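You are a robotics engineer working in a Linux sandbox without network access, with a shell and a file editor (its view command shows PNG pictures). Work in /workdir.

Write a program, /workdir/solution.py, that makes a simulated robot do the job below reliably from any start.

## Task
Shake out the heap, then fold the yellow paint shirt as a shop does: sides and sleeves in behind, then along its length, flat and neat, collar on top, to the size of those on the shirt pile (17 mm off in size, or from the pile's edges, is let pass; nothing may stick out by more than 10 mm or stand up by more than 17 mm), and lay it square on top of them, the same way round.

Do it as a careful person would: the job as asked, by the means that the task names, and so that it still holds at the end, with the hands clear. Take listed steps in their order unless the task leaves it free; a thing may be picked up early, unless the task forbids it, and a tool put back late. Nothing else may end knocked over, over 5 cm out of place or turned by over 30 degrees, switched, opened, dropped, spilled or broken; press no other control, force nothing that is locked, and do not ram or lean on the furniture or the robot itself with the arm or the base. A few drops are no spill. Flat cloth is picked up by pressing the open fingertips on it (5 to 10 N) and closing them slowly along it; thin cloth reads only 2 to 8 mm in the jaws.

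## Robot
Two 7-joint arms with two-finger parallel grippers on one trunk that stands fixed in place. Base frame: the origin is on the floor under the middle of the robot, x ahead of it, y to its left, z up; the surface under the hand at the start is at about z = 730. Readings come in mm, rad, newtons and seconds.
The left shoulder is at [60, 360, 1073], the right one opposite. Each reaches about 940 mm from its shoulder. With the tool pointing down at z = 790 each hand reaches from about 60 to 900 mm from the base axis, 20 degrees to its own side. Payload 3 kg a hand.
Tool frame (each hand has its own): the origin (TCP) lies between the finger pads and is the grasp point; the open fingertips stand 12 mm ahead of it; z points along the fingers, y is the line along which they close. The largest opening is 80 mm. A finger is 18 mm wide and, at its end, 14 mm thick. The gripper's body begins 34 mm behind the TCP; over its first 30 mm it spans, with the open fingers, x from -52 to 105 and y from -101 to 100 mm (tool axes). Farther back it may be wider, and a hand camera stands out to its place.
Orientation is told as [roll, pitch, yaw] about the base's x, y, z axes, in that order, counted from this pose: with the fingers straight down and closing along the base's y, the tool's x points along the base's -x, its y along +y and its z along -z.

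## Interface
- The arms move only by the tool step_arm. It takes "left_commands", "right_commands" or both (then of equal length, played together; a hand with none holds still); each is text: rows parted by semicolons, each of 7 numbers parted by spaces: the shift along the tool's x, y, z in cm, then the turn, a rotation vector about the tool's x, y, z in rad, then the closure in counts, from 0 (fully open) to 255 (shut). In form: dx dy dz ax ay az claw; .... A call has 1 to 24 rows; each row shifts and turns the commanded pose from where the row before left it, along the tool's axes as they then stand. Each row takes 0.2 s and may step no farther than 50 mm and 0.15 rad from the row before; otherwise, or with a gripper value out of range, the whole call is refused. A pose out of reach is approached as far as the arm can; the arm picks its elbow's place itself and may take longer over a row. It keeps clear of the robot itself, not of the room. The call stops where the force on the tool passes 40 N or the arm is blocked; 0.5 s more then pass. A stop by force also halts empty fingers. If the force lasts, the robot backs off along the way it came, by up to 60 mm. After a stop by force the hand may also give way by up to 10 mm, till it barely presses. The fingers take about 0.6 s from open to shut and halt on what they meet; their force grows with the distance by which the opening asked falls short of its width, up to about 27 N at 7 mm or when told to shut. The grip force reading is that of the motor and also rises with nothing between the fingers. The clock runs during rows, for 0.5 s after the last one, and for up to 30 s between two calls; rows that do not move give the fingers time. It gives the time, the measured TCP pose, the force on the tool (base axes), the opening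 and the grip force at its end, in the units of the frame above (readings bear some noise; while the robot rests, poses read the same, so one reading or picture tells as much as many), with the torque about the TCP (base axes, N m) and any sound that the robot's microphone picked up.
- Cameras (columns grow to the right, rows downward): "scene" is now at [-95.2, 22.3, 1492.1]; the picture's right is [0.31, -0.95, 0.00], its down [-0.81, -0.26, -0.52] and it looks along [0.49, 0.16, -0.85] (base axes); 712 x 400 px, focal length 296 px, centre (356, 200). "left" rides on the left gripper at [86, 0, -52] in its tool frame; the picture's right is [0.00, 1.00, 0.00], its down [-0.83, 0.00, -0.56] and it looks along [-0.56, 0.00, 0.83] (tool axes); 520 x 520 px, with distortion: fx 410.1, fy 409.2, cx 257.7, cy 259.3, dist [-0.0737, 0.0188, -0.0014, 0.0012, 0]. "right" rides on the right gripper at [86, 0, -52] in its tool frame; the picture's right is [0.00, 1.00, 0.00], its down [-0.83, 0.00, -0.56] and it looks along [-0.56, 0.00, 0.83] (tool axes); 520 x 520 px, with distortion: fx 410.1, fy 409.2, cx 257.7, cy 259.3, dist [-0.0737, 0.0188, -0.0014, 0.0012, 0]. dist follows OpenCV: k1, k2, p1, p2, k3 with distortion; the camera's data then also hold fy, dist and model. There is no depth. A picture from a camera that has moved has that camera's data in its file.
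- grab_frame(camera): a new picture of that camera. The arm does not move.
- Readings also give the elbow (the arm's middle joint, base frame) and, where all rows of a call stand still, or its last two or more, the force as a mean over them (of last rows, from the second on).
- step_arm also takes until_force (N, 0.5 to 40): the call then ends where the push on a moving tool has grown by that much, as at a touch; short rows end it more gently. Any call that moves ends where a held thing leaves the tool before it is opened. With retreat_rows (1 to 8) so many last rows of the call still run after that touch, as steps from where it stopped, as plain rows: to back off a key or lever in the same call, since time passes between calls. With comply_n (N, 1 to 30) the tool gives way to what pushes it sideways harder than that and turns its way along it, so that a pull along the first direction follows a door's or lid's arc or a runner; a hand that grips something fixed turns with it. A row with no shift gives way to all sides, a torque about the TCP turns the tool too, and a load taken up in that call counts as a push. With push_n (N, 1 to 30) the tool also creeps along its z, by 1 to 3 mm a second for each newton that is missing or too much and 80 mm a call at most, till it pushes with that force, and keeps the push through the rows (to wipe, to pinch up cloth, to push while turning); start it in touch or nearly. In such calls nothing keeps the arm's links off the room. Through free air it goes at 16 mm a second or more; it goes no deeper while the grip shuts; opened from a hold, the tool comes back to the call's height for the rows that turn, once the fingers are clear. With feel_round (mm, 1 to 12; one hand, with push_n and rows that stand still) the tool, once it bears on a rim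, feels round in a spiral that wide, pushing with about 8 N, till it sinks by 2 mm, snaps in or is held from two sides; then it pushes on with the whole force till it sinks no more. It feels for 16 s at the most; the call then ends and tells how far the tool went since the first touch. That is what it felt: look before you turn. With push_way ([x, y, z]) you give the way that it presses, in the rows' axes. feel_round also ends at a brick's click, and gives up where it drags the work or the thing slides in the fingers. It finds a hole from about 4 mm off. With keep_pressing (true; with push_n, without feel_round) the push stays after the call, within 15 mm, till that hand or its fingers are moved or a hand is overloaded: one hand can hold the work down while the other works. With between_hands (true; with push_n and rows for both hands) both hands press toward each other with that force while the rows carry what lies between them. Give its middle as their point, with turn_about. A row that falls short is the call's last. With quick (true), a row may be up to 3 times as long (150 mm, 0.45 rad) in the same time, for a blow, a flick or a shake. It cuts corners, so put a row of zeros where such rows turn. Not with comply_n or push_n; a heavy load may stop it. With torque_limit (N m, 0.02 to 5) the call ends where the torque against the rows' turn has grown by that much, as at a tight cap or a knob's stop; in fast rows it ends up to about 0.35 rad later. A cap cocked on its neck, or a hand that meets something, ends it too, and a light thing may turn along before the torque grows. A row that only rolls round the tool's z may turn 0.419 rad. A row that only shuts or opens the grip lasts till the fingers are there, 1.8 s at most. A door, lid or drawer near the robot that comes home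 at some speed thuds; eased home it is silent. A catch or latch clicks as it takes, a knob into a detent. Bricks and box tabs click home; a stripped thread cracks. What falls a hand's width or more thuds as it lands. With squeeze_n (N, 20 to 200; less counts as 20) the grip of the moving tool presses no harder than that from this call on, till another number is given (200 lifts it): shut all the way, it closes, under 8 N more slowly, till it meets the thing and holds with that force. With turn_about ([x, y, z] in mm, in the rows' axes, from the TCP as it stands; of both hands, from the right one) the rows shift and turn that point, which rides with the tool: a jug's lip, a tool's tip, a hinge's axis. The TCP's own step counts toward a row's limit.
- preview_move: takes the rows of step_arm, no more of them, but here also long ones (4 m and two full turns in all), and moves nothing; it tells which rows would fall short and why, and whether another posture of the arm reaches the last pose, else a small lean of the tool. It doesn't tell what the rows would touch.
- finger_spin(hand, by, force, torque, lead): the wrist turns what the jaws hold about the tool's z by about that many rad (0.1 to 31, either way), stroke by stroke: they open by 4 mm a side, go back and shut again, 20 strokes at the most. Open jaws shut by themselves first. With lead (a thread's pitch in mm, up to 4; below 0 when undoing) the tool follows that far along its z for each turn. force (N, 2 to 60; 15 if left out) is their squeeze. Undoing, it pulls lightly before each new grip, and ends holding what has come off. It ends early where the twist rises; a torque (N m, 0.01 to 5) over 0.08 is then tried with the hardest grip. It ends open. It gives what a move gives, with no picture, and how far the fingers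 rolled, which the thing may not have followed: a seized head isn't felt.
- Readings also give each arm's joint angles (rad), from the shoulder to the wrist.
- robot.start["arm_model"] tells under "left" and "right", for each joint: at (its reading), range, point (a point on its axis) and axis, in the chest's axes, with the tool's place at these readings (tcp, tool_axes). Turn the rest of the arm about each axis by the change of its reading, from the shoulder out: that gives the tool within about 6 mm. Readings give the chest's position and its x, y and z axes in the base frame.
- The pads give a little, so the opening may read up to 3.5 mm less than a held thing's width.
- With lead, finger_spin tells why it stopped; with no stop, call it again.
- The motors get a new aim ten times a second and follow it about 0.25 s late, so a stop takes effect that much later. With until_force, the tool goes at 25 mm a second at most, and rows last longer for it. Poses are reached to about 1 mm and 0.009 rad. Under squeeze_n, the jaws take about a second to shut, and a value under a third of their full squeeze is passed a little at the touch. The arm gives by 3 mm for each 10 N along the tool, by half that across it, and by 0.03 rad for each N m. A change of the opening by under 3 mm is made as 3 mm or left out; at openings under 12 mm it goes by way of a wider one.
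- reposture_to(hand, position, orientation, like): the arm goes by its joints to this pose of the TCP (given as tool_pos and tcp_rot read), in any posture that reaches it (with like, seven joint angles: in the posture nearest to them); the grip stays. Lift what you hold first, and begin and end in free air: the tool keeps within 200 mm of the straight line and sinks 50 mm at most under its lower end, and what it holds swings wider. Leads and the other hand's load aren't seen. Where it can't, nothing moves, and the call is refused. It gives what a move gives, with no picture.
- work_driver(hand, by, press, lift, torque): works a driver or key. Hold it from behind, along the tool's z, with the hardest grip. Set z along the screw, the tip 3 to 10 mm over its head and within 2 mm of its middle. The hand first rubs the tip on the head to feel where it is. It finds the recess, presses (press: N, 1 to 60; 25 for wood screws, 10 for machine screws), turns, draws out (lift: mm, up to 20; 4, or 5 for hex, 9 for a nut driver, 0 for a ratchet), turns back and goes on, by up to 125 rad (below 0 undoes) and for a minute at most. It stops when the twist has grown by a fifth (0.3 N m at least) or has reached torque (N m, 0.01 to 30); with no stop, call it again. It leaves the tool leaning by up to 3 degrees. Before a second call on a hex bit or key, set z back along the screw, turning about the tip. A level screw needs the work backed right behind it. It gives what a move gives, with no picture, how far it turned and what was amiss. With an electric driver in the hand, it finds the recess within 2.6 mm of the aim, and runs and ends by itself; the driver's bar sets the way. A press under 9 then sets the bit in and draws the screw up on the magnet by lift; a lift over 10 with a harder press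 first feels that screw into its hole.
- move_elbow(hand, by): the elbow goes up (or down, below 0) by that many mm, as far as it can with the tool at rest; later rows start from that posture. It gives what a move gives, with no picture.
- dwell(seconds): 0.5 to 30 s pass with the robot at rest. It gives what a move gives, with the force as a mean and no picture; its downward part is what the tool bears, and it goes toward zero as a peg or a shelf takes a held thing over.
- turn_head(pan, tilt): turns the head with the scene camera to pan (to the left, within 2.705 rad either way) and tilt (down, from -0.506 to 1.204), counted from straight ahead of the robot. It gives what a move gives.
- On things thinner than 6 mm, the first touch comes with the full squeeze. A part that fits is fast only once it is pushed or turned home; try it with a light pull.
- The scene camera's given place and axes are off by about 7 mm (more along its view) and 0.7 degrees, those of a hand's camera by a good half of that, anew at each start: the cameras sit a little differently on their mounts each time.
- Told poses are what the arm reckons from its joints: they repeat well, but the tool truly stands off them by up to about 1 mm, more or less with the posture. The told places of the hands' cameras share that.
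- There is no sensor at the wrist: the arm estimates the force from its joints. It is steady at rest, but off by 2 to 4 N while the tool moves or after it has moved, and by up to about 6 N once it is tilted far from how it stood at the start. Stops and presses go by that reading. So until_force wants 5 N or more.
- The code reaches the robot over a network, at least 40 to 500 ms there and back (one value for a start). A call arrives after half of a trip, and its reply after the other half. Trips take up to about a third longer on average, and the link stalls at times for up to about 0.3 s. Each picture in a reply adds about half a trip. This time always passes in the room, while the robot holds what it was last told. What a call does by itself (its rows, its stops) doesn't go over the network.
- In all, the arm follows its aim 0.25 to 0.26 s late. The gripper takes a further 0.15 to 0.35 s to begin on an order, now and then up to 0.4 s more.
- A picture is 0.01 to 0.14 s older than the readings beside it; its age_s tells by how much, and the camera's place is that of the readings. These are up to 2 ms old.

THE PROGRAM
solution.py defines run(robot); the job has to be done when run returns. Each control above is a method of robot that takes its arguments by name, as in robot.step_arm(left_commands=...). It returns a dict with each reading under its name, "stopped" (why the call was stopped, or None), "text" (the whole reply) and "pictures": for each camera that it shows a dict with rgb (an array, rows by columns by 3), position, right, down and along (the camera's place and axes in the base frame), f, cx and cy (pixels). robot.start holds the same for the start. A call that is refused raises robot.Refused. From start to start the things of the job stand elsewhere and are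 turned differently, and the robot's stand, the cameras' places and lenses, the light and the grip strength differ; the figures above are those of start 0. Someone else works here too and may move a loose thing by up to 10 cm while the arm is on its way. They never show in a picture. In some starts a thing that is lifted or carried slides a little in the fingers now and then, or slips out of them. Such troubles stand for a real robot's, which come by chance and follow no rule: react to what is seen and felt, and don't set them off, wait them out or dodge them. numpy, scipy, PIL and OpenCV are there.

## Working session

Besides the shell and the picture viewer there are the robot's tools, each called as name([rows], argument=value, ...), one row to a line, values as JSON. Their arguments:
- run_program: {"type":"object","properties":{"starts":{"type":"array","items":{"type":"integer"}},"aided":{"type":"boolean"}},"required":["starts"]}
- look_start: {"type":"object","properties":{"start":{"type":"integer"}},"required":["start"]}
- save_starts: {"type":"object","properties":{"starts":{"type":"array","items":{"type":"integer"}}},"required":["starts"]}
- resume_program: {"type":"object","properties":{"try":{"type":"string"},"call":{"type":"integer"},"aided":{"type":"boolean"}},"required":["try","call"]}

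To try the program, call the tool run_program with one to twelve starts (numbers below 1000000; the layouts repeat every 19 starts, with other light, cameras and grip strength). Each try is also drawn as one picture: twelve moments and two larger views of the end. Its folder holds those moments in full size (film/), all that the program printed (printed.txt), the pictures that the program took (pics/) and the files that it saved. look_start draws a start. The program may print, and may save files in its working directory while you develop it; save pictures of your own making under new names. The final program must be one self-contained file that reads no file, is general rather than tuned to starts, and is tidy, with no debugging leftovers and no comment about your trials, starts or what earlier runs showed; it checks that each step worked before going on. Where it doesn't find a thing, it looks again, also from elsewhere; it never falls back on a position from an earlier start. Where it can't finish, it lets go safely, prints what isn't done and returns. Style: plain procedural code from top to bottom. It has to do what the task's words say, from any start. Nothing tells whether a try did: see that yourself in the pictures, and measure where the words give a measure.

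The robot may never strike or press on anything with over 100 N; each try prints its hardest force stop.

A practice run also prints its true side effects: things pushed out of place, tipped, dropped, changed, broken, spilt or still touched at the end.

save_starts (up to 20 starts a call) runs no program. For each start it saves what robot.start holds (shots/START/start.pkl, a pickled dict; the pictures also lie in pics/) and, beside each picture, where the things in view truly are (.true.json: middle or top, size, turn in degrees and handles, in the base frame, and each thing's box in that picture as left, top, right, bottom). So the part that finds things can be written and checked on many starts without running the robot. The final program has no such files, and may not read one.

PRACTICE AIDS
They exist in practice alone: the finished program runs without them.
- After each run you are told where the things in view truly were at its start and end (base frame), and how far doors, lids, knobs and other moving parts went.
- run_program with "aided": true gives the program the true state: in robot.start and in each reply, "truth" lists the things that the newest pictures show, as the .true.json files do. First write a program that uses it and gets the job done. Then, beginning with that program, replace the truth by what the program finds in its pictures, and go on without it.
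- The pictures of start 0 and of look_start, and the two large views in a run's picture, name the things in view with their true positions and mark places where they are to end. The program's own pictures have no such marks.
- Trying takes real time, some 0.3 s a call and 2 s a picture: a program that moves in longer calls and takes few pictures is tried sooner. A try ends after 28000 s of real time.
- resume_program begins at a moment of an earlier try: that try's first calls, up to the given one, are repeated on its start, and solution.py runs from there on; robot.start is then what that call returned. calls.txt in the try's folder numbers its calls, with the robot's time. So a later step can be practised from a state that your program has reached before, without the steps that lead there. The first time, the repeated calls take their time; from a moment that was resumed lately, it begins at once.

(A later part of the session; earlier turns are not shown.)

```bash
cd /workdir; cat src/e_job.py
```

```text
# ---------------------------------------------------------------- handling cloth

def check_hold(hands):
    if any(now.reading[hand + '_width'] < 1.0 for hand in hands):
        raise Setback('the fingers hold no cloth')


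def check_unmoved(cloth, hand, point):
    """Compares the cloth round this point, seen from the hand above it, with the last look."""
    corner = np.round(point) - 50
    colours, seen = from_above(picture_from(hand), corner, (100, 100), cloth.level)
    before = cv2.getRectSubPix(cloth.patch * 255, (100, 100), tuple(corner - cloth.corner + 49.5)) > 127
    if seen.sum() > 2000 and np.mean((is_yellow(colours) != before)[seen]) > 0.3:
        raise Setback('the shirt has been moved')


def over(spots, height, opening, step=45):
    """The waypoint that puts the fingertips so high over {hand: (point, rotation)}."""
    return {'step': step, **{hand: (*tips_at(point, height, rotation), opening) for hand, (point, rotation) in spots.items()}}


def pinch(cloth, spots, opening, thickness=PLY, via=()):
    """Presses the open fingertips on the cloth at {hand: (point, rotation)} and closes them."""
    def pressing(heights):
        return {'step': 12, **{hand: (*tips_at(point, heights[hand], rotation), opening) for hand, (point, rotation) in spots.items()}}

    move(*via, over(spots, 110, opening))
    for hand, (point, _) in spots.items():
        check_unmoved(cloth, hand, point)
    heights = dict.fromkeys(spots, thickness - PRESS)
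    move(over(spots, thickness + 18, opening), pressing(heights))
    for _ in range(4):
        give = {hand: pose(hand)[0][2] - now.aim[hand][0][2] for hand in spots}
        wrong = [hand for hand in spots if give[hand] > PRESS + 1.5 or (give[hand] < PRESS - 1.5 and heights[hand] > -2)]
        if not wrong:
            break
        heights.update({hand: heights[hand] + give[hand] - PRESS for hand in wrong})
        move(pressing(heights))
    try:
        set_opening(spots, 0)
    except Setback:     # a fingertip has caught on the table; the hands have given way since
        move(shifted(spots, [0, 0, 0.5]))
        set_opening(spots, 0)
    check_hold(spots)


def let_go(way, opening=40):
    """Lets the held edge fall flat and draws the hands off along this way and upward."""
    check_hold(HANDS)
    set_opening(HANDS, opening)
    move(shifted(HANDS, [*(25 * way), 15], step=15), shifted(HANDS, [*(25 * way), 80]))


def turn_over(ends):
    """Carries what the hands hold over an arc to {hand: pose}."""
    starts = {hand: now.aim[hand] for hand in ends}
    longest = max(distance(starts[hand][0], ends[hand][0]) for hand in ends)
    paths = {hand: [] for hand in ends}
    for angle in np.linspace(0, np.pi, max(8, int(longest / 24)) + 1)[1:]:
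        part = (1 - np.cos(angle)) / 2
        for hand, (goal, rotation) in ends.items():
            start = starts[hand][0]
            rise = (ARCH * distance(start[:2], goal[:2]) - (goal - start)[2]) / 2 * np.sin(angle)
            swing = Rotation.from_matrix(rotation @ starts[hand][1].T).as_rotvec()
            paths[hand].append((start + (goal - start) * part + [0, 0, rise], turn(swing * part) @ starts[hand][1], 0))
    play(paths)


def slide(strokes, via=()):
    """Sets the shut fingertips on the cloth and draws it over the table through a list of {hand: (point, rotation)}."""
    move(*via, over(strokes[0], 100, 0), over(strokes[0], 20, 0), *[over(spots, TOUCH, 0, 16) for spots in strokes],
         over(strokes[-1], 100, 0))


def apart(spots):
    """The waypoint from which hands that work one behind the other come in, each from its own side."""
    return {hand: (at_height((np.clip(point[0], 460, 720), now.lane + 125 * SIDE[hand]), 200), facing((1, 0)))
            for hand, (point, _) in spots.items()}


# ---------------------------------------------------------------- shaking out

def share_out(points):
    """Gives each hand one of two points: the one on its side, or the far one to the arm that is nearer."""
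    a, b = points
    far_side = np.clip((a[1] + b[1]) / 400, -0.5, 0.5)
    return dict(zip(HANDS, (a, b) if (a - b) @ [far_side, 1] > 0 else (b, a)))


def tip_spots(cloth):
    """Where to pinch the two tips of the cloth that lie farthest apart."""
    outline = cloth.outline[::2]
    gaps = distance(outline[:, None], outline)
    tips = share_out(outline[list(np.unravel_index(gaps.argmax(), gaps.shape))])
    cells = np.argwhere(cloth.patch)[::5, ::-1] + cloth.corner
    spots = {}
    for hand, side in SIDE.items():
        outward = unit(tips[hand] - cells[distance(cells, tips[hand]) < 45].mean(0))
        camera = unit(outward + side * unit(tips['left'] - tips['right']))
        point = tips[hand] - 34 * outward
        spots[hand] = point, facing(camera, reach_lean(hand, point, left_of(camera)))
    return spots


def hem_spots(cloth, hem):
    """Where to pinch the hem near its two ends."""
    ends = share_out(hem.ends)
    spots = {}
    for hand, side in SIDE.items():
        camera = side * unit(ends['left'] - ends['right'])
        point = ends[hand] - 18 * camera
        near = cloth.outline[(np.abs((cloth.outline - point) @ camera) < 5) & (distance(cloth.outline, point) < 50)]
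        if len(near):
            point = point + hem.inward * np.min((near - point) @ hem.inward)
        point = point + hem.inward * (LAY_BITE - LAY_OPENING / 2)
        spots[hand] = point, facing(camera, reach_lean(hand, point, left_of(camera)))
    return spots


def shake_and_lay():
    """Lifts what both hands hold, draws it taut, shakes it and lays it out away from the robot."""
    span = distance(now.aim['left'][0], now.aim['right'][0])
    move(shifted(HANDS, [15, 0, 80]), abreast(400, 470, max(span - 10, 150)))
    check_hold(HANDS)
    move({'step': 10, **abreast(400, 470, 470)}, until_force=6)
    check_hold(HANDS)
    span = distance(pose('left')[0], pose('right')[0]) - SLACK
    move(abreast(400, 470, span))
    play({hand: [(now.aim[hand][0] + stroke, now.aim[hand][1], 0) for stroke in SHAKE] for hand in HANDS}, quick=True)
    end = max(690, now.front + 425)
    spare = REACH - distance((end, abs(now.lane) - span / 2), SHOULDER['right'])
    lean = np.clip(spare / WRIST, 0, LAY_LEAN)
    move(abreast(end - 435, 440, span), {'step': 35, **abreast(end - 35, 85, span, -0.8 * lean)},
         {'step': 20, **abreast(end, 60, span, -lean)})
    let_go(np.array([min(1.0, 0.3 + 2 * lean), 0]))


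def turn_round(cloth, angle):
    """Turns the spread shirt on the table by about this angle."""
    middle, goal = cloth.middle, np.array([now.front + 320, now.lane - 50])
    steps = int(abs(angle) / 1.2) + 1
    swing = 1.15 * angle / steps
    for _ in range(steps):
        strokes = []
        for part in np.linspace(0, 1, 7):
            across = turned((0, 1), (part - 0.5) * swing)
            strokes.append({hand: (middle + part * (goal - middle) + 105 * side * across, facing(side * across, -0.1 * side * across))
                            for hand, side in SIDE.items()})
        slide(strokes)
        middle = goal


def read_shirt():
    """Looks at the shirt; gives the look, its likeliest hem and its place, or None for those that don't show."""
    cloth = look()
    edges = straight_edges(cloth)
    if not edges or edges[0].score < -1.0:
        return cloth, None, None
    shirt = fit_body(cloth, edges[0])
    flat = shirt.miss < FLAT[0] and shirt.worst < FLAT[1] and shirt.axis[0] < -0.97 and cloth.blots < BLOTS
    return cloth, edges[0], shirt if flat else None


def spread_out():
    """Shakes and lays the shirt until it lies flat on its front, collar toward the robot."""
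    for _ in range(ROUNDS):
        cloth, hem, shirt = read_shirt()
        if shirt:
            return cloth, shirt
        if not hem:
            pinch(cloth, tip_spots(cloth), 50, thickness=3 * PLY)
            shake_and_lay()
            continue
        # Laid out by its hem, the shirt turns over if the hem lay nearest, and stays as it is otherwise.
        angle = angle_between(hem.inward, (1 if cloth.blots > BLOTS else -1, 0))
        if abs(angle) > 0.9:
            turn_round(cloth, angle)
        else:
            pinch(cloth, hem_spots(cloth, hem), LAY_OPENING, thickness=PLY if hem.stitch > 0.05 else 2 * PLY)
            shake_and_lay()
    raise Setback('the shirt does not lie flat')


def in_file(shirt, far_hand, points, lean=0.0):
    """Spots for both hands on one side of the shirt, near the hem and near the sleeve, with the fingertips leaned outward.

    The near hand ducks under the other arm as far as it reaches across.
    """
    outward, near_hand = SIDE[far_hand] * across_of(shirt), OTHER[far_hand]
    far_lean = reach_lean(far_hand, points[0] - lean * WRIST * outward, outward)
    duck = DUCK * np.clip((distance(points[1], SHOULDER[near_hand]) - 520) / 100, 0, 1)
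    return {far_hand: (points[0], facing(-shirt.axis, far_lean + lean * outward)),
            near_hand: (points[1], facing(-shirt.axis, -duck * shirt.axis + lean * outward))}


def draw_out_sleeves(shirt):
    """Slides the shirt to the right and back, so that the table rolls out the sleeve that trails."""
    for hand, sleeve, goal in (('right', 135, now.lane - SHUFFLE), ('left', 185, now.lane + 5)):
        shift = np.array([max(HEM_X, now.front + 450) - shirt.hem[0], goal - to_table(shirt, 200, 0)[1]])
        points = to_table(shirt, np.array([70, 305]), SIDE[hand] * np.array([125, sleeve]))
        strokes = [in_file(shirt, hand, points + part * shift, 0.15) for part in (0, 1)]
        slide(strokes, via=[apart(strokes[0])])
        move(apart(strokes[1]))
        shirt = SimpleNamespace(hem=shirt.hem + shift * 0.95, axis=shirt.axis)
    cloth, _, shirt = read_shirt()
    if not shirt:
        raise Setback('the shirt does not lie flat')
    return cloth, shirt


# ---------------------------------------------------------------- folding

def reach_across(cloth, shirt, along, side):
    """How far the cloth reaches to this side of the shirt's middle line, so far from the hem."""
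    points = to_shirt(shirt, cloth.outline)
    near = side * points[np.abs(points[:, 0] - along) < 9, 1]
    if not np.any(near > 0):
        raise Setback('the shirt has shifted')
    return np.median(near[near > near.max() - 15])


def sleeve_tip(cloth, shirt, side):
    """How far from the hem the sleeve on this side reaches out farthest."""
    alongs = np.arange(290, 345, 5)
    return alongs[np.argmax([reach_across(cloth, shirt, along, side) for along in alongs])]


def fold_side(cloth, shirt, hand, creases):
    """Folds this hand's side and sleeve over the back, to lie so far from the middle line at the hem and at the sleeve."""
    side = SIDE[hand]
    alongs = np.array([CORNER_STATION, sleeve_tip(cloth, shirt, side)])
    held = np.array([reach_across(cloth, shirt, along, side) for along in alongs]) - SIDE_BITE
    flaps = held - creases
    # Closing, the fingers draw the whole shirt outward by half of their opening.
    starts = to_table(shirt, alongs, side * (held + SIDE_OPENING / 2))
    ends = to_table(shirt, alongs, side * (creases - flaps + SIDE_OPENING / 2 + SIDE_LOSS))
    spots = in_file(shirt, hand, starts)
    pinch(cloth, spots, SIDE_OPENING, via=[apart(spots)])
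    turn_over({name: tips_at(point, height, rotation)
               for (name, (point, rotation)), height in zip(in_file(shirt, hand, ends, SIDE_LEAN).items(), SIDE_HEIGHTS)})
    let_go(-side * across_of(shirt), 34)
    move(apart(spots))


def fold_sides(cloth, shirt, width):
    """Folds both sides in, the hem end a little narrower; gives the last look and the strip's rectangle."""
    widths = np.array([width - TAPER, width])
    fold_side(cloth, shirt, 'left', widths / 2)
    cloth = look(2 * PLY)
    folded = np.array([reach_across(cloth, shirt, along, 1) for along in (CORNER_STATION, 320)])
    left_over = folded[0] + reach_across(cloth, shirt, CORNER_STATION, -1) - HEM_CORNER[1]
    if abs(left_over - widths[0] / 2) > SIDE_MISS or abs(np.diff(folded - widths / 2)) > 2 * SIDE_MISS:
        raise Setback('the first side did not fold in straight')
    fold_side(cloth, shirt, 'right', widths - folded)
    cloth = look(2 * PLY)
    strip = box_round(cloth.outline, shirt.axis)
    if abs(strip.width - width) > SIDE_MISS:
        raise Setback('the sides did not fold in to the width of the pile')
    return cloth, strip


def fold_length(cloth, strip, length):
    """Folds the hem up over the back; gives the last look and the packet's rectangle."""
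    collar, across = strip.middle + strip.axis * strip.length / 2, across_of(strip)
    spots, ends = {}, {}
    for hand, side in SIDE.items():
        line = collar + side * HEM_SPAN / 2 * across
        near = cloth.outline[np.abs((cloth.outline - line) @ across) < 8]
        held = np.max((line - near) @ strip.axis) - HEM_BITE
        start = line - (held + HEM_OPENING / 2) * strip.axis
        inward = np.clip((distance(start, SHOULDER[hand]) - 700) / 250, 0.12, 0.34)
        spots[hand] = start, facing(side * across, -side * inward * across)
        end = line - (2 * length - held + HEM_OPENING / 2 + HEM_LOSS) * strip.axis
        ends[hand] = tips_at(end, HEM_HEIGHT, facing(side * across, -HEM_LEAN * strip.axis))
    pinch(cloth, spots, HEM_OPENING, thickness=2 * PLY)
    turn_over(ends)
    let_go(strip.axis)
    cloth = look(3 * PLY)
    packet = box_round(cloth.outline, strip.axis)
    if abs(packet.length - length) > LENGTH_MISS or abs(packet.width - strip.width) > SIDE_MISS:
        raise Setback('the shirt did not fold to the length of the pile')
    return cloth, packet


# ---------------------------------------------------------------- moving the pile

def along_arc(pile, run, bend):
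    """The pile after it has slid so far to its left (to its right below 0), turning by so much for each mm."""
    swing = abs(run) * bend
    chord = run * np.sinc(swing / 2 / np.pi) * turned(left_of(pile.axis), swing / 2)
    return SimpleNamespace(**{**vars(pile), 'middle': pile.middle + chord, 'axis': turned(pile.axis, swing)})


def push_point(pile, run, bend, gap=0.0):
    """Where the fingertips bear on the pile's side to drive it along such an arc."""
    ahead = np.sign(run) * left_of(pile.axis)
    return pile.middle - ahead * (pile.width / 2 + PUSHER + gap) - bend * GYRATION ** 2 * left_of(ahead)


def plan_route(pile, side, misses):
    """Two arcs (run, bend) toward this side that keep the pushing hand within reach and the misses of the end small."""
    def arcs(x):
        return [(side * x[0], x[1] / 1e4), (side * x[2], x[3] / 1e4)]

    def cost(x):
        place, strain = pile, []
        for run, bend in arcs(x):
            for _ in range(3):
                strain.append(distance(push_point(place, run, bend), SHOULDER['right']) - REACH - 25)
                place = along_arc(place, run / 3, bend)
        return [*misses(place), *np.maximum(strain, 0) / 5, *(x / [500, 100, 500, 100])]

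    fits = [least_squares(cost, [120, bend, 120, -bend], bounds=([1, -70] * 2, [400, 70] * 2)) for bend in (-30, 0, 30)]
    return arcs(min(fits, key=lambda fit: fit.cost).x)


def push_pile(pile, arcs):
    """Pushes the pile along the arcs with the right hand's open fingertips, low against the bottom shirt."""
    def behind(place, run, bend, gap=0.0, rise=0.0, step=20):
        point, ahead = push_point(place, run, bend, gap), np.sign(run) * left_of(place.axis)
        if run < 0:     # leaned so far that the hand stays clear of the shirt on top
            rotation = facing(ahead, (0.7 - rise / 260) * ahead)
            return {'step': step, 'right': (*tips_at(point + 2 * ahead, 4 + rise, rotation), 80)}
        lean = np.clip((distance(point, SHOULDER['right']) - REACH + 5) / WRIST, 0, 0.25)
        return {'step': step, 'right': (*tips_at(point, 4 + 40 * lean + rise, facing(-ahead, lean * place.axis)), opening)}

    opening = 80 if distance(push_point(pile, *arcs[0]), SHOULDER['right']) < REACH + 15 else 56
    move(behind(pile, *arcs[0], 18, 130, 45), behind(pile, *arcs[0], 18, 30, 45))
    for run, bend in arcs:
        places = [along_arc(pile, part * run, bend) for part in np.linspace(0, 1, int(abs(run) / 17) + 2)]
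        pile = places[-1]
        move(behind(places[0], run, bend, 14), *[behind(place, run, bend, step=30) for place in places], behind(pile, run, bend, 14))
    move(behind(pile, *arcs[-1], 14, 130, 45))
    return pile


def berth_misses(pile, packet):
    """How badly a place suits the pile: both hands must reach all over it, and it must leave the packet free."""
    across = left_of(pile.axis)
    extent = sum(np.abs(box.axis) * box.length + np.abs(left_of(box.axis)) * box.width for box in (pile, packet)) / 2
    gaps = (pile.middle - packet.middle) * [1, -1] - extent
    overs = [distance(pile.middle + 128 * pile.axis + 65 * across, SHOULDER['left']) - 870,
             465 - distance(pile.middle - 82 * pile.axis - 65 * across, SHOULDER['right']),
             distance(pile.middle + 240 * across, SHOULDER['right']) - 770,
             22 - gaps.max()]
    return [*np.maximum(overs, 0) / 8, pile.axis[1] / 0.2]


def park_left():
    unwind('left', at_height((560, 220), 400), facing((0, 1)))


def fetch_pile(pile, packet):
    """Slides the pile to where both hands reach it, and measures it there."""
    park_left()
    now.pile = push_pile(pile, plan_route(pile, 1, lambda place: berth_misses(place, packet)))
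    pile = read_pile(pile_pictures(now.pile.middle), now.pile.middle)
    if not pile or distance(pile.middle, now.pile.middle) > 50 or pile.axis @ now.pile.axis < 0.9:
        raise Setback('the pile did not follow the push')
    now.pile = pile
    return pile


def return_pile(home):
    """Slides the pile back to where it stood."""
    hands_up()
    park_left()
    now.pile = push_pile(now.pile, plan_route(now.pile, -1, lambda place: [
        *(place.middle - home.middle) / 4, angle_between(place.axis, home.axis) / 0.05]))


# ---------------------------------------------------------------- stacking

def side_by_side(point, axis, lean):
    """Spots for both hands on the packet's fold, whose middle is at this point."""
    across = left_of(axis)
    return {hand: (point + side * END_SPAN / 2 * across, facing(side * across, lean * axis - side * END_INWARD[hand] * across))
            for hand, side in SIDE.items()}


def pick_up(cloth, packet, clearance):
    """Takes the packet by its fold and lifts it until it hangs."""
    axis, hang = -packet.axis, packet.length - END_BITE
    fold = packet.middle + axis * (packet.length / 2 - END_BITE + END_OPENING / 2)
    pinch(cloth, side_by_side(fold, axis, 0), END_OPENING, thickness=4 * PLY)
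    move(*[over(side_by_side(fold - axis * hang * (1 - np.cos(angle)), axis, 0.2 * angle), 10 + hang * np.sin(angle), 0)
           for angle in np.linspace(0, 1.3, 11)[1:]],
         over(side_by_side(fold - axis * hang * 0.8, axis, 0.3), hang + clearance + 45, 0, 25))
    check_hold(HANDS)


def lay_on(pile, length):
    """Lays the hanging packet on the pile, collar end first, so that its front comes on top."""
    hang, top = length - END_BITE, pile.height + PILE_LOFT
    end = pile.middle - pile.axis * (length / 2 - END_BITE)
    start = end + pile.axis * (hang + OVER)
    lean = np.clip((distance(start + END_SPAN / 2 * left_of(pile.axis), SHOULDER['left']) - 820) / 130, END_LEAN, 0.9)
    move(over(side_by_side(start, pile.axis, lean), top + hang + 35, 0, 30))
    check_hold(HANDS)
    move(over(side_by_side(start, pile.axis, lean), top + hang + 8, 0, 15),
         over(side_by_side(end + 25 * pile.axis, pile.axis, END_LEAN), top + END_CLEAR + 18, 0, 20),
         over(side_by_side(end, pile.axis, END_LEAN), top + END_CLEAR, 0, 12))
    check_hold(HANDS)
    set_opening(HANDS, END_SLIT)
    move(shifted(HANDS, [*(-END_SWEEP * pile.axis), 0], step=12),
         over(side_by_side(end - (END_SWEEP + 10) * pile.axis, pile.axis, -0.1), top + 110, END_SLIT))


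def inspect(pile):
    """How far the shirt's four edges stand out over the pile's: collar, fold, left, right."""
    cloth = map_cloth(pile_pictures(pile.middle), pile.middle, TABLE + pile.height + PILE_LOFT + 10, (440, 440))
    if not cloth:
        raise Setback('the shirt does not lie on the pile')
    points = (cloth.outline - pile.middle) @ np.column_stack([pile.axis, left_of(pile.axis)])
    return np.column_stack([points.max(0), -points.min(0)]).ravel() - np.repeat([pile.length, pile.width], 2) / 2


def run(robot):
    now.robot, now.reading, now.mount, now.lane = robot, robot.start, {}, -40.0
    now.aim = {hand: pose(hand) for hand in HANDS}
    now.opening = dict.fromkeys(HANDS, 80)
    calibrate()
    cloth = look()
    pile = measure_pile()
    survey(cloth, pile)
    cloth, shirt = spread_out()
    cloth, shirt = draw_out_sleeves(shirt)
    cloth, strip = fold_sides(cloth, shirt, pile.width + 3)
    cloth, packet = fold_length(cloth, strip, pile.length + 3 - GROWTH)
    home = measure_pile()
    pile = fetch_pile(home, packet)
    hands_up()
    pick_up(cloth, packet, pile.height)
    lay_on(pile, packet.length + GROWTH)
    park_left()
    inspect(pile)
    return_pile(home)
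    inspect(now.pile)
```

```bash
cd /workdir; cat src/c_see.py src/d_look.py
```

```text
# ---------------------------------------------------------------- pictures

def on_plane(picture, pixels, z):
    """Where the rays through these pixels meet the level plane at z."""
    lens = np.array([[picture['f'], 0, picture['cx']], [0, picture.get('fy', picture['f']), picture['cy']], [0, 0, 1]])
    flat = cv2.undistortPoints(np.asarray(pixels, float).reshape(-1, 1, 2), lens,
                               np.array(picture.get('dist', np.zeros(5)), float))[:, 0]
    rays = flat[:, :1] * picture['right'] + flat[:, 1:] * picture['down'] + picture['along']
    return (picture['position'] + rays * ((z - picture['position'][2]) / rays[:, 2:]))[:, :2]


def project(picture, points):
    """Pixels of points; those that the lens can't show get a pixel outside the picture."""
    local = (points - picture['position']) @ np.column_stack([picture['right'], picture['down'], picture['along']])
    depth = np.maximum(local[..., 2], 1e-3)
    x, y = local[..., 0] / depth, local[..., 1] / depth
    k1, k2, p1, p2, k3 = picture.get('dist', np.zeros(5))
    r2 = x * x + y * y
    radial = 1 + r2 * (k1 + r2 * (k2 + r2 * k3))
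    column = (x * radial + 2 * p1 * x * y + p2 * (r2 + 2 * x * x)) * picture['f'] + picture['cx']
    row = (y * radial + p1 * (r2 + 2 * y * y) + 2 * p2 * x * y) * picture.get('fy', picture['f']) + picture['cy']
    return np.where((r2 < 3)[..., None], np.stack([column, row], -1), -9).astype(np.float32)


def balanced(picture):
    """The picture's colours as fractions of the bare table's."""
    rgb = cv2.GaussianBlur(picture['rgb'].astype(np.float32), (0, 0), 0.7)
    sample = rgb[::4, ::4].reshape(-1, 3)
    pale = sample[np.ptp(sample, axis=1) < 0.35 * sample.max(1)]
    if len(pale) < 200:
        pale = sample
    return rgb / np.median(pale[pale[:, 2] >= np.median(pale[:, 2])], axis=0)


def clear_of_fingers(picture):
    """Mask of the pixels that the camera's own fingers don't cover."""
    clear = np.ones(picture['rgb'].shape[:2], np.uint8)
    if 'opening' in picture:
        half = picture['opening'] / 2
        for side in (1, -1):
            finger = np.array([(x, side * (half + y), z) for x, y, z in (
                (13, -4, 16), (13, 19, 16), (-13, -4, 16), (-13, 19, 16),
                (15, -4, -20), (15, 32, -20), (-15, -4, -20), (-15, 32, -20))])
            pixels = project(picture, picture['tool'][0] + finger @ picture['tool'][1].T)
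            cv2.fillConvexPoly(clear, cv2.convexHull(pixels.astype(np.int32)), 0)
    return clear


def from_above(picture, corner, size, z):
    """The plane at z as a map of 1 mm cells (column x, row y, from corner), and which cells were seen."""
    x, y = np.meshgrid(np.linspace(-2, size[0] + 1, size[0] // 4 + 2), np.linspace(-2, size[1] + 1, size[1] // 4 + 2))
    pixels = project(picture, np.dstack([x + corner[0], y + corner[1], np.full_like(x, z)]))
    column, row = np.meshgrid((np.arange(size[0]) + 2) / (x[0, 1] + 2), (np.arange(size[1]) + 2) / (y[1, 0] + 2))
    pixels = cv2.remap(pixels, column.astype(np.float32), row.astype(np.float32), cv2.INTER_LINEAR)
    seen = cv2.remap(clear_of_fingers(picture), pixels, None, cv2.INTER_NEAREST)
    seen = cv2.erode(seen, np.ones((9, 9), np.uint8)) > 0
    return cv2.remap(balanced(picture), pixels, None, cv2.INTER_LINEAR), seen


def is_yellow(colours):
    red, green, blue = np.moveaxis(colours, -1, 0)
    return (blue < 0.56 * red) & (green > 0.6 * red) & (green < 1.05 * red) & (red > 0.15)


def disc(diameter):
    return cv2.getStructuringElement(cv2.MORPH_ELLIPSE, (diameter, diameter))


def largest_patch(mask, clean=5):
    """The mask's largest patch, filled, and its outline; (zeros, None) if there is none."""
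    mask = cv2.morphologyEx(mask.astype(np.uint8), cv2.MORPH_CLOSE, disc(clean))
    mask = cv2.morphologyEx(mask, cv2.MORPH_OPEN, disc(clean))
    outlines = cv2.findContours(mask, cv2.RETR_EXTERNAL, cv2.CHAIN_APPROX_NONE)[0]
    patch = np.zeros_like(mask)
    if not outlines:
        return patch, None
    outline = max(outlines, key=cv2.contourArea)
    cv2.drawContours(patch, [outline], 0, 1, -1)
    return patch, outline[:, 0].astype(float)


def evenly(line, spacing=2.0):
    """A closed line, sampled at even steps."""
    line = np.vstack([line, line[:1]])
    run = np.concatenate([[0], np.cumsum(distance(line[1:], line[:-1]))])
    steps = np.arange(0, run[-1], spacing)
    return np.column_stack([np.interp(steps, run, line[:, 0]), np.interp(steps, run, line[:, 1])])


def map_cloth(pictures, middle, z, size=(760, 840)):
    """The yellow cloth's footprint: what all of the pictures agree on. None if there is no such cloth."""
    corner = np.round(np.subtract(middle, np.divide(size, 2)))
    maps = [from_above(picture, corner, size, z) for picture in pictures]
    seen = np.any([shown for _, shown in maps], axis=0)
    yellow = seen & np.all([is_yellow(colours) | ~shown for colours, shown in maps], axis=0)
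    patch, outline = largest_patch(yellow)
    if patch.sum() < 5000:
        return None
    blots = cv2.morphologyEx(cv2.erode(patch, disc(13)) & ~yellow, cv2.MORPH_OPEN, disc(5))
    cut_off = np.sum((cv2.dilate(patch, disc(7)) > 0) & ~seen)
    outline = evenly(cv2.approxPolyDP(outline.astype(np.float32), 1.0, True)[:, 0] + corner)
    return SimpleNamespace(corner=corner, level=z, maps=maps, seen=seen, patch=patch, outline=outline, whole=cut_off < 60,
                           area=int(patch.sum()), blots=int(blots.sum()),
                           middle=np.argwhere(patch).mean(0)[::-1] + corner)


# ---------------------------------------------------------------- reading the shirt

def outline_corners(outline):
    """Indices of the outline's outward corners."""
    before, after = outline - np.roll(outline, 16, 0), np.roll(outline, -16, 0) - outline
    bend = np.arctan2(before[:, 0] * after[:, 1] - before[:, 1] * after[:, 0], (before * after).sum(1))
    bend *= np.sign(bend.sum())
    nearby = np.max([np.roll(bend, k) for k in range(-15, 16)], axis=0)
    return np.flatnonzero((bend > 0.7) & (bend == nearby))


def stitch_depth(cloth, edge, inward):
    """How clearly a dark line runs along inside this stretch of the outline, as a hem's stitching does."""
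    points = (edge[:, None] + np.arange(3, 27)[:, None] * inward - cloth.corner).astype(np.float32)
    best = 0.0
    for colours, shown in cloth.maps:
        valid = cv2.remap(shown.astype(np.uint8), points, None, cv2.INTER_NEAREST).all(1)
        shade = np.log(cv2.remap(colours[..., 0], points, None, cv2.INTER_LINEAR)[valid] + 0.01)
        dips = np.minimum(shade[:, :-8], shade[:, 8:]) - shade[:, 4:-4]
        pieces = [dips[k:k + 15].mean(0).max() for k in range(0, len(dips) - 14, 15)]
        if len(pieces) >= 3:
            best = max(best, np.median(pieces))
    return best


def straight_edges(cloth):
    """Stretches of the outline that could be the hem, the likeliest first."""
    outline, edges = cloth.outline, []
    corners = outline_corners(outline)
    for first in corners:
        for last in corners:
            edge = np.roll(outline, -first, 0)[:(last - first) % len(outline) + 1]
            length = distance(edge[0], edge[-1])
            if not 1.4 * HEM_CORNER[1] < length < 2.2 * HEM_CORNER[1] or 2 * len(edge) > 1.25 * length:
                continue
            along, middle = unit(edge[-1] - edge[0]), (edge[0] + edge[-1]) / 2
            inward = left_of(along) * np.sign(left_of(along) @ (cloth.middle - middle))
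            bulge = np.abs((edge - middle) @ inward).max()
            sides = unit(outline[first - 30] - edge[0]), unit(outline[(last + 30) % len(outline)] - edge[-1])
            skew = sum(np.arccos(np.clip(side @ inward, -1, 1)) for side in sides)
            stitch = stitch_depth(cloth, edge[8:-8], inward)
            score = min(stitch, 0.06) / 0.03 - bulge / 25 - skew - abs(length - 2 * HEM_CORNER[1]) / 60
            edges.append(SimpleNamespace(ends=edge[[0, -1]], middle=middle, inward=inward, stitch=stitch, score=score))
    return sorted(edges, key=lambda edge: -edge.score)


def across_of(shirt):
    """The way across a shirt; it is the robot's left where the collar points at the robot."""
    return -left_of(shirt.axis)


def to_table(shirt, along, across):
    """The point that lies so far from the shirt's hem and so far across from its middle line."""
    return shirt.hem + np.multiply.outer(along, shirt.axis) + np.multiply.outer(across, across_of(shirt))


def to_shirt(shirt, points):
    return (points - shirt.hem) @ np.column_stack([shirt.axis, across_of(shirt)])


def fit_body(cloth, edge):
    """Lays the body's pattern on the outline, starting from this edge as the hem."""
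    stretches = ((0, 0), HEM_CORNER), (HEM_CORNER, np.subtract(ARMPIT, (35, 0))), (SHOULDER_SEAM, COLLAR_TIP)
    half = np.vstack([np.linspace(a, b, int(distance(a, b) / 10)) for a, b in stretches])
    pattern = np.vstack([half, half * [1, -1]])
    tree = cKDTree(cloth.outline)

    def placed(x):
        return SimpleNamespace(hem=x[:2], axis=np.array([np.cos(x[2] / 300), np.sin(x[2] / 300)]))

    def misses(x):
        return tree.query(to_table(placed(x), *pattern.T))[0]

    first = [*edge.middle, 300 * np.arctan2(edge.inward[1], edge.inward[0])]
    fit = least_squares(misses, first, loss='soft_l1', f_scale=4, diff_step=None, x_scale=10, max_nfev=40)
    shirt = placed(fit.x)
    shirt.miss, shirt.worst = np.mean(fit.fun), np.percentile(fit.fun, 95)
    return shirt


# ---------------------------------------------------------------- looking

def remounted(picture, offset):
    """The picture with its camera shifted and turned on its mount (turns in 1/500 rad)."""
    axes = np.column_stack([picture['right'], picture['down'], picture['along']])
    right, down, along = (axes @ turn(offset[3:] / 500)).T
    return {**picture, 'position': picture['position'] + axes @ offset[:3], 'right': right, 'down': down, 'along': along}


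def picture_from(camera, reply=None):
    picture = (reply or call('grab_frame', camera=camera))['pictures'][camera]
    if camera in HANDS:
        picture = {**picture, 'tool': pose(camera), 'opening': now.reading[camera + '_width']}
    return remounted(picture, now.mount.get(camera, np.zeros(6)))


def paint_spots(picture):
    """Pixels of the small dark spots on the bare table."""
    rgb = picture['rgb']
    ground = cv2.medianBlur(rgb, 31).astype(np.float32) + 4
    dark = (1 - (cv2.GaussianBlur(rgb.astype(np.float32), (0, 0), 1.0) + 4) / ground).max(2)
    grey = ground.mean(2)
    bare = (grey > 0.55 * np.percentile(grey, 70)) & (np.ptp(ground, axis=2) < 0.3 * grey)
    bare = cv2.erode(bare.astype(np.uint8), np.ones((25, 25), np.uint8), borderValue=0)
    count, labels, boxes, middles = cv2.connectedComponentsWithStats((dark > 0.13).astype(np.uint8))
    spots = []
    for label in range(1, count):
        x, y, wide, high, area = boxes[label]
        if 4 <= area <= 300 and max(wide, high) < 2.5 * min(wide, high) and bare[int(middles[label, 1]), int(middles[label, 0])]:
            weight = np.where(labels[y:y + high, x:x + wide] == label, dark[y:y + high, x:x + wide] - 0.1, 0)
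            spots.append([x + np.average(np.arange(wide), weights=weight.sum(0)),
                          y + np.average(np.arange(high), weights=weight.sum(1))])
    return np.array(spots)


def calibrate():
    """Finds how the hand cameras sit on their mounts, from the table's spots seen in several poses."""
    shots = [(hand, picture_from(hand, now.robot.start)) for hand in HANDS]
    for height, span, heading, lean in ((320, 420, 2.97, 0.0), (190, 400, 1.57, 0.1), (270, 330, 0.57, 0.2)):
        cameras = {hand: np.array([np.cos(heading), side * np.sin(heading)]) for hand, side in SIDE.items()}
        move({hand: (at_height((620, side * span / 2 - 50), height), facing(cameras[hand], lean * cameras[hand]))
              for hand, side in SIDE.items()})
        shots += [(hand, picture_from(hand)) for hand in HANDS]
    shots = [(HANDS.index(hand), picture, paint_spots(picture)) for hand, picture in shots]
    shots = [shot for shot in shots if len(shot[2])]

    def spots_on_table(x):
        return [on_plane(remounted(picture, x[6 * k:6 * k + 6]), spots, TABLE + x[12]) for k, picture, spots in shots]

    def misses(x):
        spots = spots_on_table(x)
        return np.concatenate([(spots[i][a] - spots[j][b]).ravel() for i, j, a, b in pairs] + [x[:12] / 4, x[12:]])

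    offsets = np.zeros(13)
    for gate in (18, 8, 3):
        found, pairs = spots_on_table(offsets), []
        for i in range(len(found)):
            for j in range(i):
                gaps = distance(found[i][:, None], found[j])
                a, b = np.arange(len(gaps)), gaps.argmin(1)
                same = (gaps[a, b] < gate) & (gaps.argmin(0)[b] == a)
                pairs.append((i, j, a[same], b[same]))
        offsets = least_squares(misses, offsets, loss='soft_l1', f_scale=gate / 6).x
    now.mount = {'left': offsets[:6], 'right': offsets[6:12]}


def hands_up(x=560.0, y=0.0):
    """Raises both hands over the work lane and shuts them."""
    goals = abreast(x, 420, 400, inward=-0.25)
    for hand in sorted(HANDS, key=lambda hand: SIDE[hand] * (now.aim[hand][0][1] - now.lane)):
        unwind(hand, goals[hand][0] + [0, y, 0], goals[hand][1])
    if any(now.opening.values()):
        set_opening(HANDS, 0)


def look(height=PLY):
    """The shirt's footprint, whose rim is about so high, seen from above with both hand cameras."""
    others = [(430, 0), (620, 0), (480, -170), (480, 60), (620, -170)]
    x, y = 560, 0
    for _ in range(7):
        hands_up(x, y)
        cloth = map_cloth([picture_from(hand) for hand in HANDS], (x, now.lane + y), TABLE + height)
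        if cloth and cloth.whole:
            return cloth
        if cloth and distance(cloth.middle, (x, now.lane + y)) > 40:
            x, y = np.clip(cloth.middle - [0, now.lane], (400, -200), (620, 60))
        elif others:
            x, y = others.pop(0)
    raise Setback('the yellow shirt is not in sight')


def survey(cloth, pile):
    """Finds the table's front edge, and a work lane that leaves room beside the pile and what stands on the left."""
    shade = np.max([np.where(shown, colours.min(2), 0) for colours, shown in cloth.maps], axis=0)
    dark = cloth.seen & (shade < 0.6) & (cv2.dilate(cloth.patch, disc(61)) == 0)
    off_table = np.flatnonzero(dark.sum(0) > 0.6 * cloth.seen.sum(0) + 10)
    off_table = off_table[off_table + cloth.corner[0] < cloth.middle[0]]
    edge = off_table.max() if len(off_table) else 0
    now.front = cloth.corner[0] + edge
    things = cv2.morphologyEx(dark[:, edge + 25:].astype(np.uint8), cv2.MORPH_OPEN, disc(11))
    ys = np.flatnonzero(things.sum(1) > 15) + cloth.corner[1]
    pile_edge = pile.middle[1] + np.abs(pile.axis[::-1]) @ (pile.length, pile.width) / 2
    now.lane = float(np.clip(min(ys[ys > 100].min(initial=400) - 270, max(pile_edge + 275, -50)), -70, 0))


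def spot_pile():
    """Roughly where the pile is: a shirt-sized coloured patch, not yellow, amid bare table."""
    corner, size = np.array([200, -900]), (1000, 1500)
    for pan, tilt in ((-0.3, 0.85), (-0.7, 0.8), (0.1, 0.75), (-0.3, 1.05)):
        call('turn_head', pan=pan, tilt=tilt)
        colours, seen = from_above(picture_from('scene'), corner, size, TABLE + 35)
        vivid = seen & (np.ptp(colours, axis=2) > 0.35 * colours.max(2)) & (colours.max(2) > 0.15) & ~is_yellow(colours)
        vivid = cv2.morphologyEx(vivid.astype(np.uint8), cv2.MORPH_OPEN, disc(15))
        count, labels, boxes, middles = cv2.connectedComponentsWithStats(vivid)
        for label in sorted(range(1, count), key=lambda label: -boxes[label, 4]):
            if 20000 < boxes[label, 4] < 90000:
                patch = (labels == label).astype(np.uint8)
                rim = cv2.dilate(patch, np.ones((101, 101))) > cv2.dilate(patch, np.ones((61, 61)))
                if np.mean(colours[rim].min(1) > 0.55) > 0.7:
                    return middles[label] + corner
    raise Setback('the shirt pile is not in sight')


def pile_pictures(middle):
    """Two pictures of this place from above, with the right hand's camera."""
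    forward = np.clip((distance(middle, SHOULDER['right']) - 560) / 500, 0, 0.45)
    pictures = []
    for outward in (0.35, 0.8):
        rotation = facing((0, -1), (forward, -outward))
        camera = at_height(middle + [0, 45], 40) - 400 * rotation @ CAMERA_LOOKS
        move({'right': (camera - rotation @ CAMERA_AT, rotation, 0)})
        pictures.append(picture_from('right'))
    return pictures


def top_height(pictures, middle):
    """The height over the table at which the two pictures of this place agree best."""
    def agreement(height):
        details = []
        for picture in pictures:
            shade = np.log(from_above(picture, middle - 70, (140, 140), TABLE + height)[0] + 0.05)
            details.append(unit((shade - cv2.GaussianBlur(shade, (0, 0), 6)).ravel()))
        return details[0] @ details[1]

    rough = max(np.arange(10, 110, 5), key=agreement)
    return float(max(np.arange(rough - 4, rough + 5), key=agreement))


def box_round(outline, way):
    """The least rectangle round an outline; its axis is the side that points most nearly this way."""
    middle, sizes, degrees = cv2.minAreaRect(outline.astype(np.float32))
    side = np.array([np.cos(np.radians(degrees)), np.sin(np.radians(degrees))])
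    choices = [(side, *sizes), (-side, *sizes), (left_of(side), *sizes[::-1]), (-left_of(side), *sizes[::-1])]
    axis, length, width = max(choices, key=lambda choice: choice[0] @ way if way is not None else choice[1])
    return SimpleNamespace(middle=np.array(middle), axis=axis, length=length, width=width)


def read_pile(pictures, rough):
    """The top shirt's rectangle, with its axis toward the collar, and its height."""
    height = top_height(pictures, rough)
    corner = np.round(rough) - 220
    maps = [from_above(picture, corner, (440, 440), TABLE + height - 6) for picture in pictures]
    top = np.any([seen for _, seen in maps], axis=0)
    for colours, seen in maps:
        tint = colours / (colours.sum(2, keepdims=True) + 0.02)
        own = np.median(tint[170:270, 170:270], axis=(0, 1))
        top &= (distance(tint, own) < 0.5 * distance(own, 1 / 3)) | ~seen
    patch, outline = largest_patch(top, 7)
    if outline is None or not 20000 < patch.sum() < 80000:
        return None
    pile = box_round(outline + corner, None)
    pile.height = height
    # The collar's seams show as dark lines in the plain cloth.
    plain = cv2.erode(patch & top, disc(15)) > 0
    seams = np.mean([cv2.morphologyEx(cv2.GaussianBlur(np.log(colours.sum(2) + 0.05), (0, 0), 1), cv2.MORPH_BLACKHAT, disc(9))
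                     for colours, _ in maps], axis=0)[plain]
    along = (np.argwhere(plain)[:, ::-1] + corner - pile.middle) @ pile.axis
    ahead, behind = (np.mean(seams[way * along > 0.2 * pile.length] ** 2) for way in (1, -1))
    if behind > ahead:
        pile.axis = -pile.axis
    return pile if patch.sum() > 0.84 * pile.length * pile.width else None


def measure_pile():
    for _ in range(3):
        rough = spot_pile()
        pile = read_pile(pile_pictures(rough), rough)
        if pile:
            return pile
        hands_up()
    raise Setback('the shirt pile could not be measured')
```

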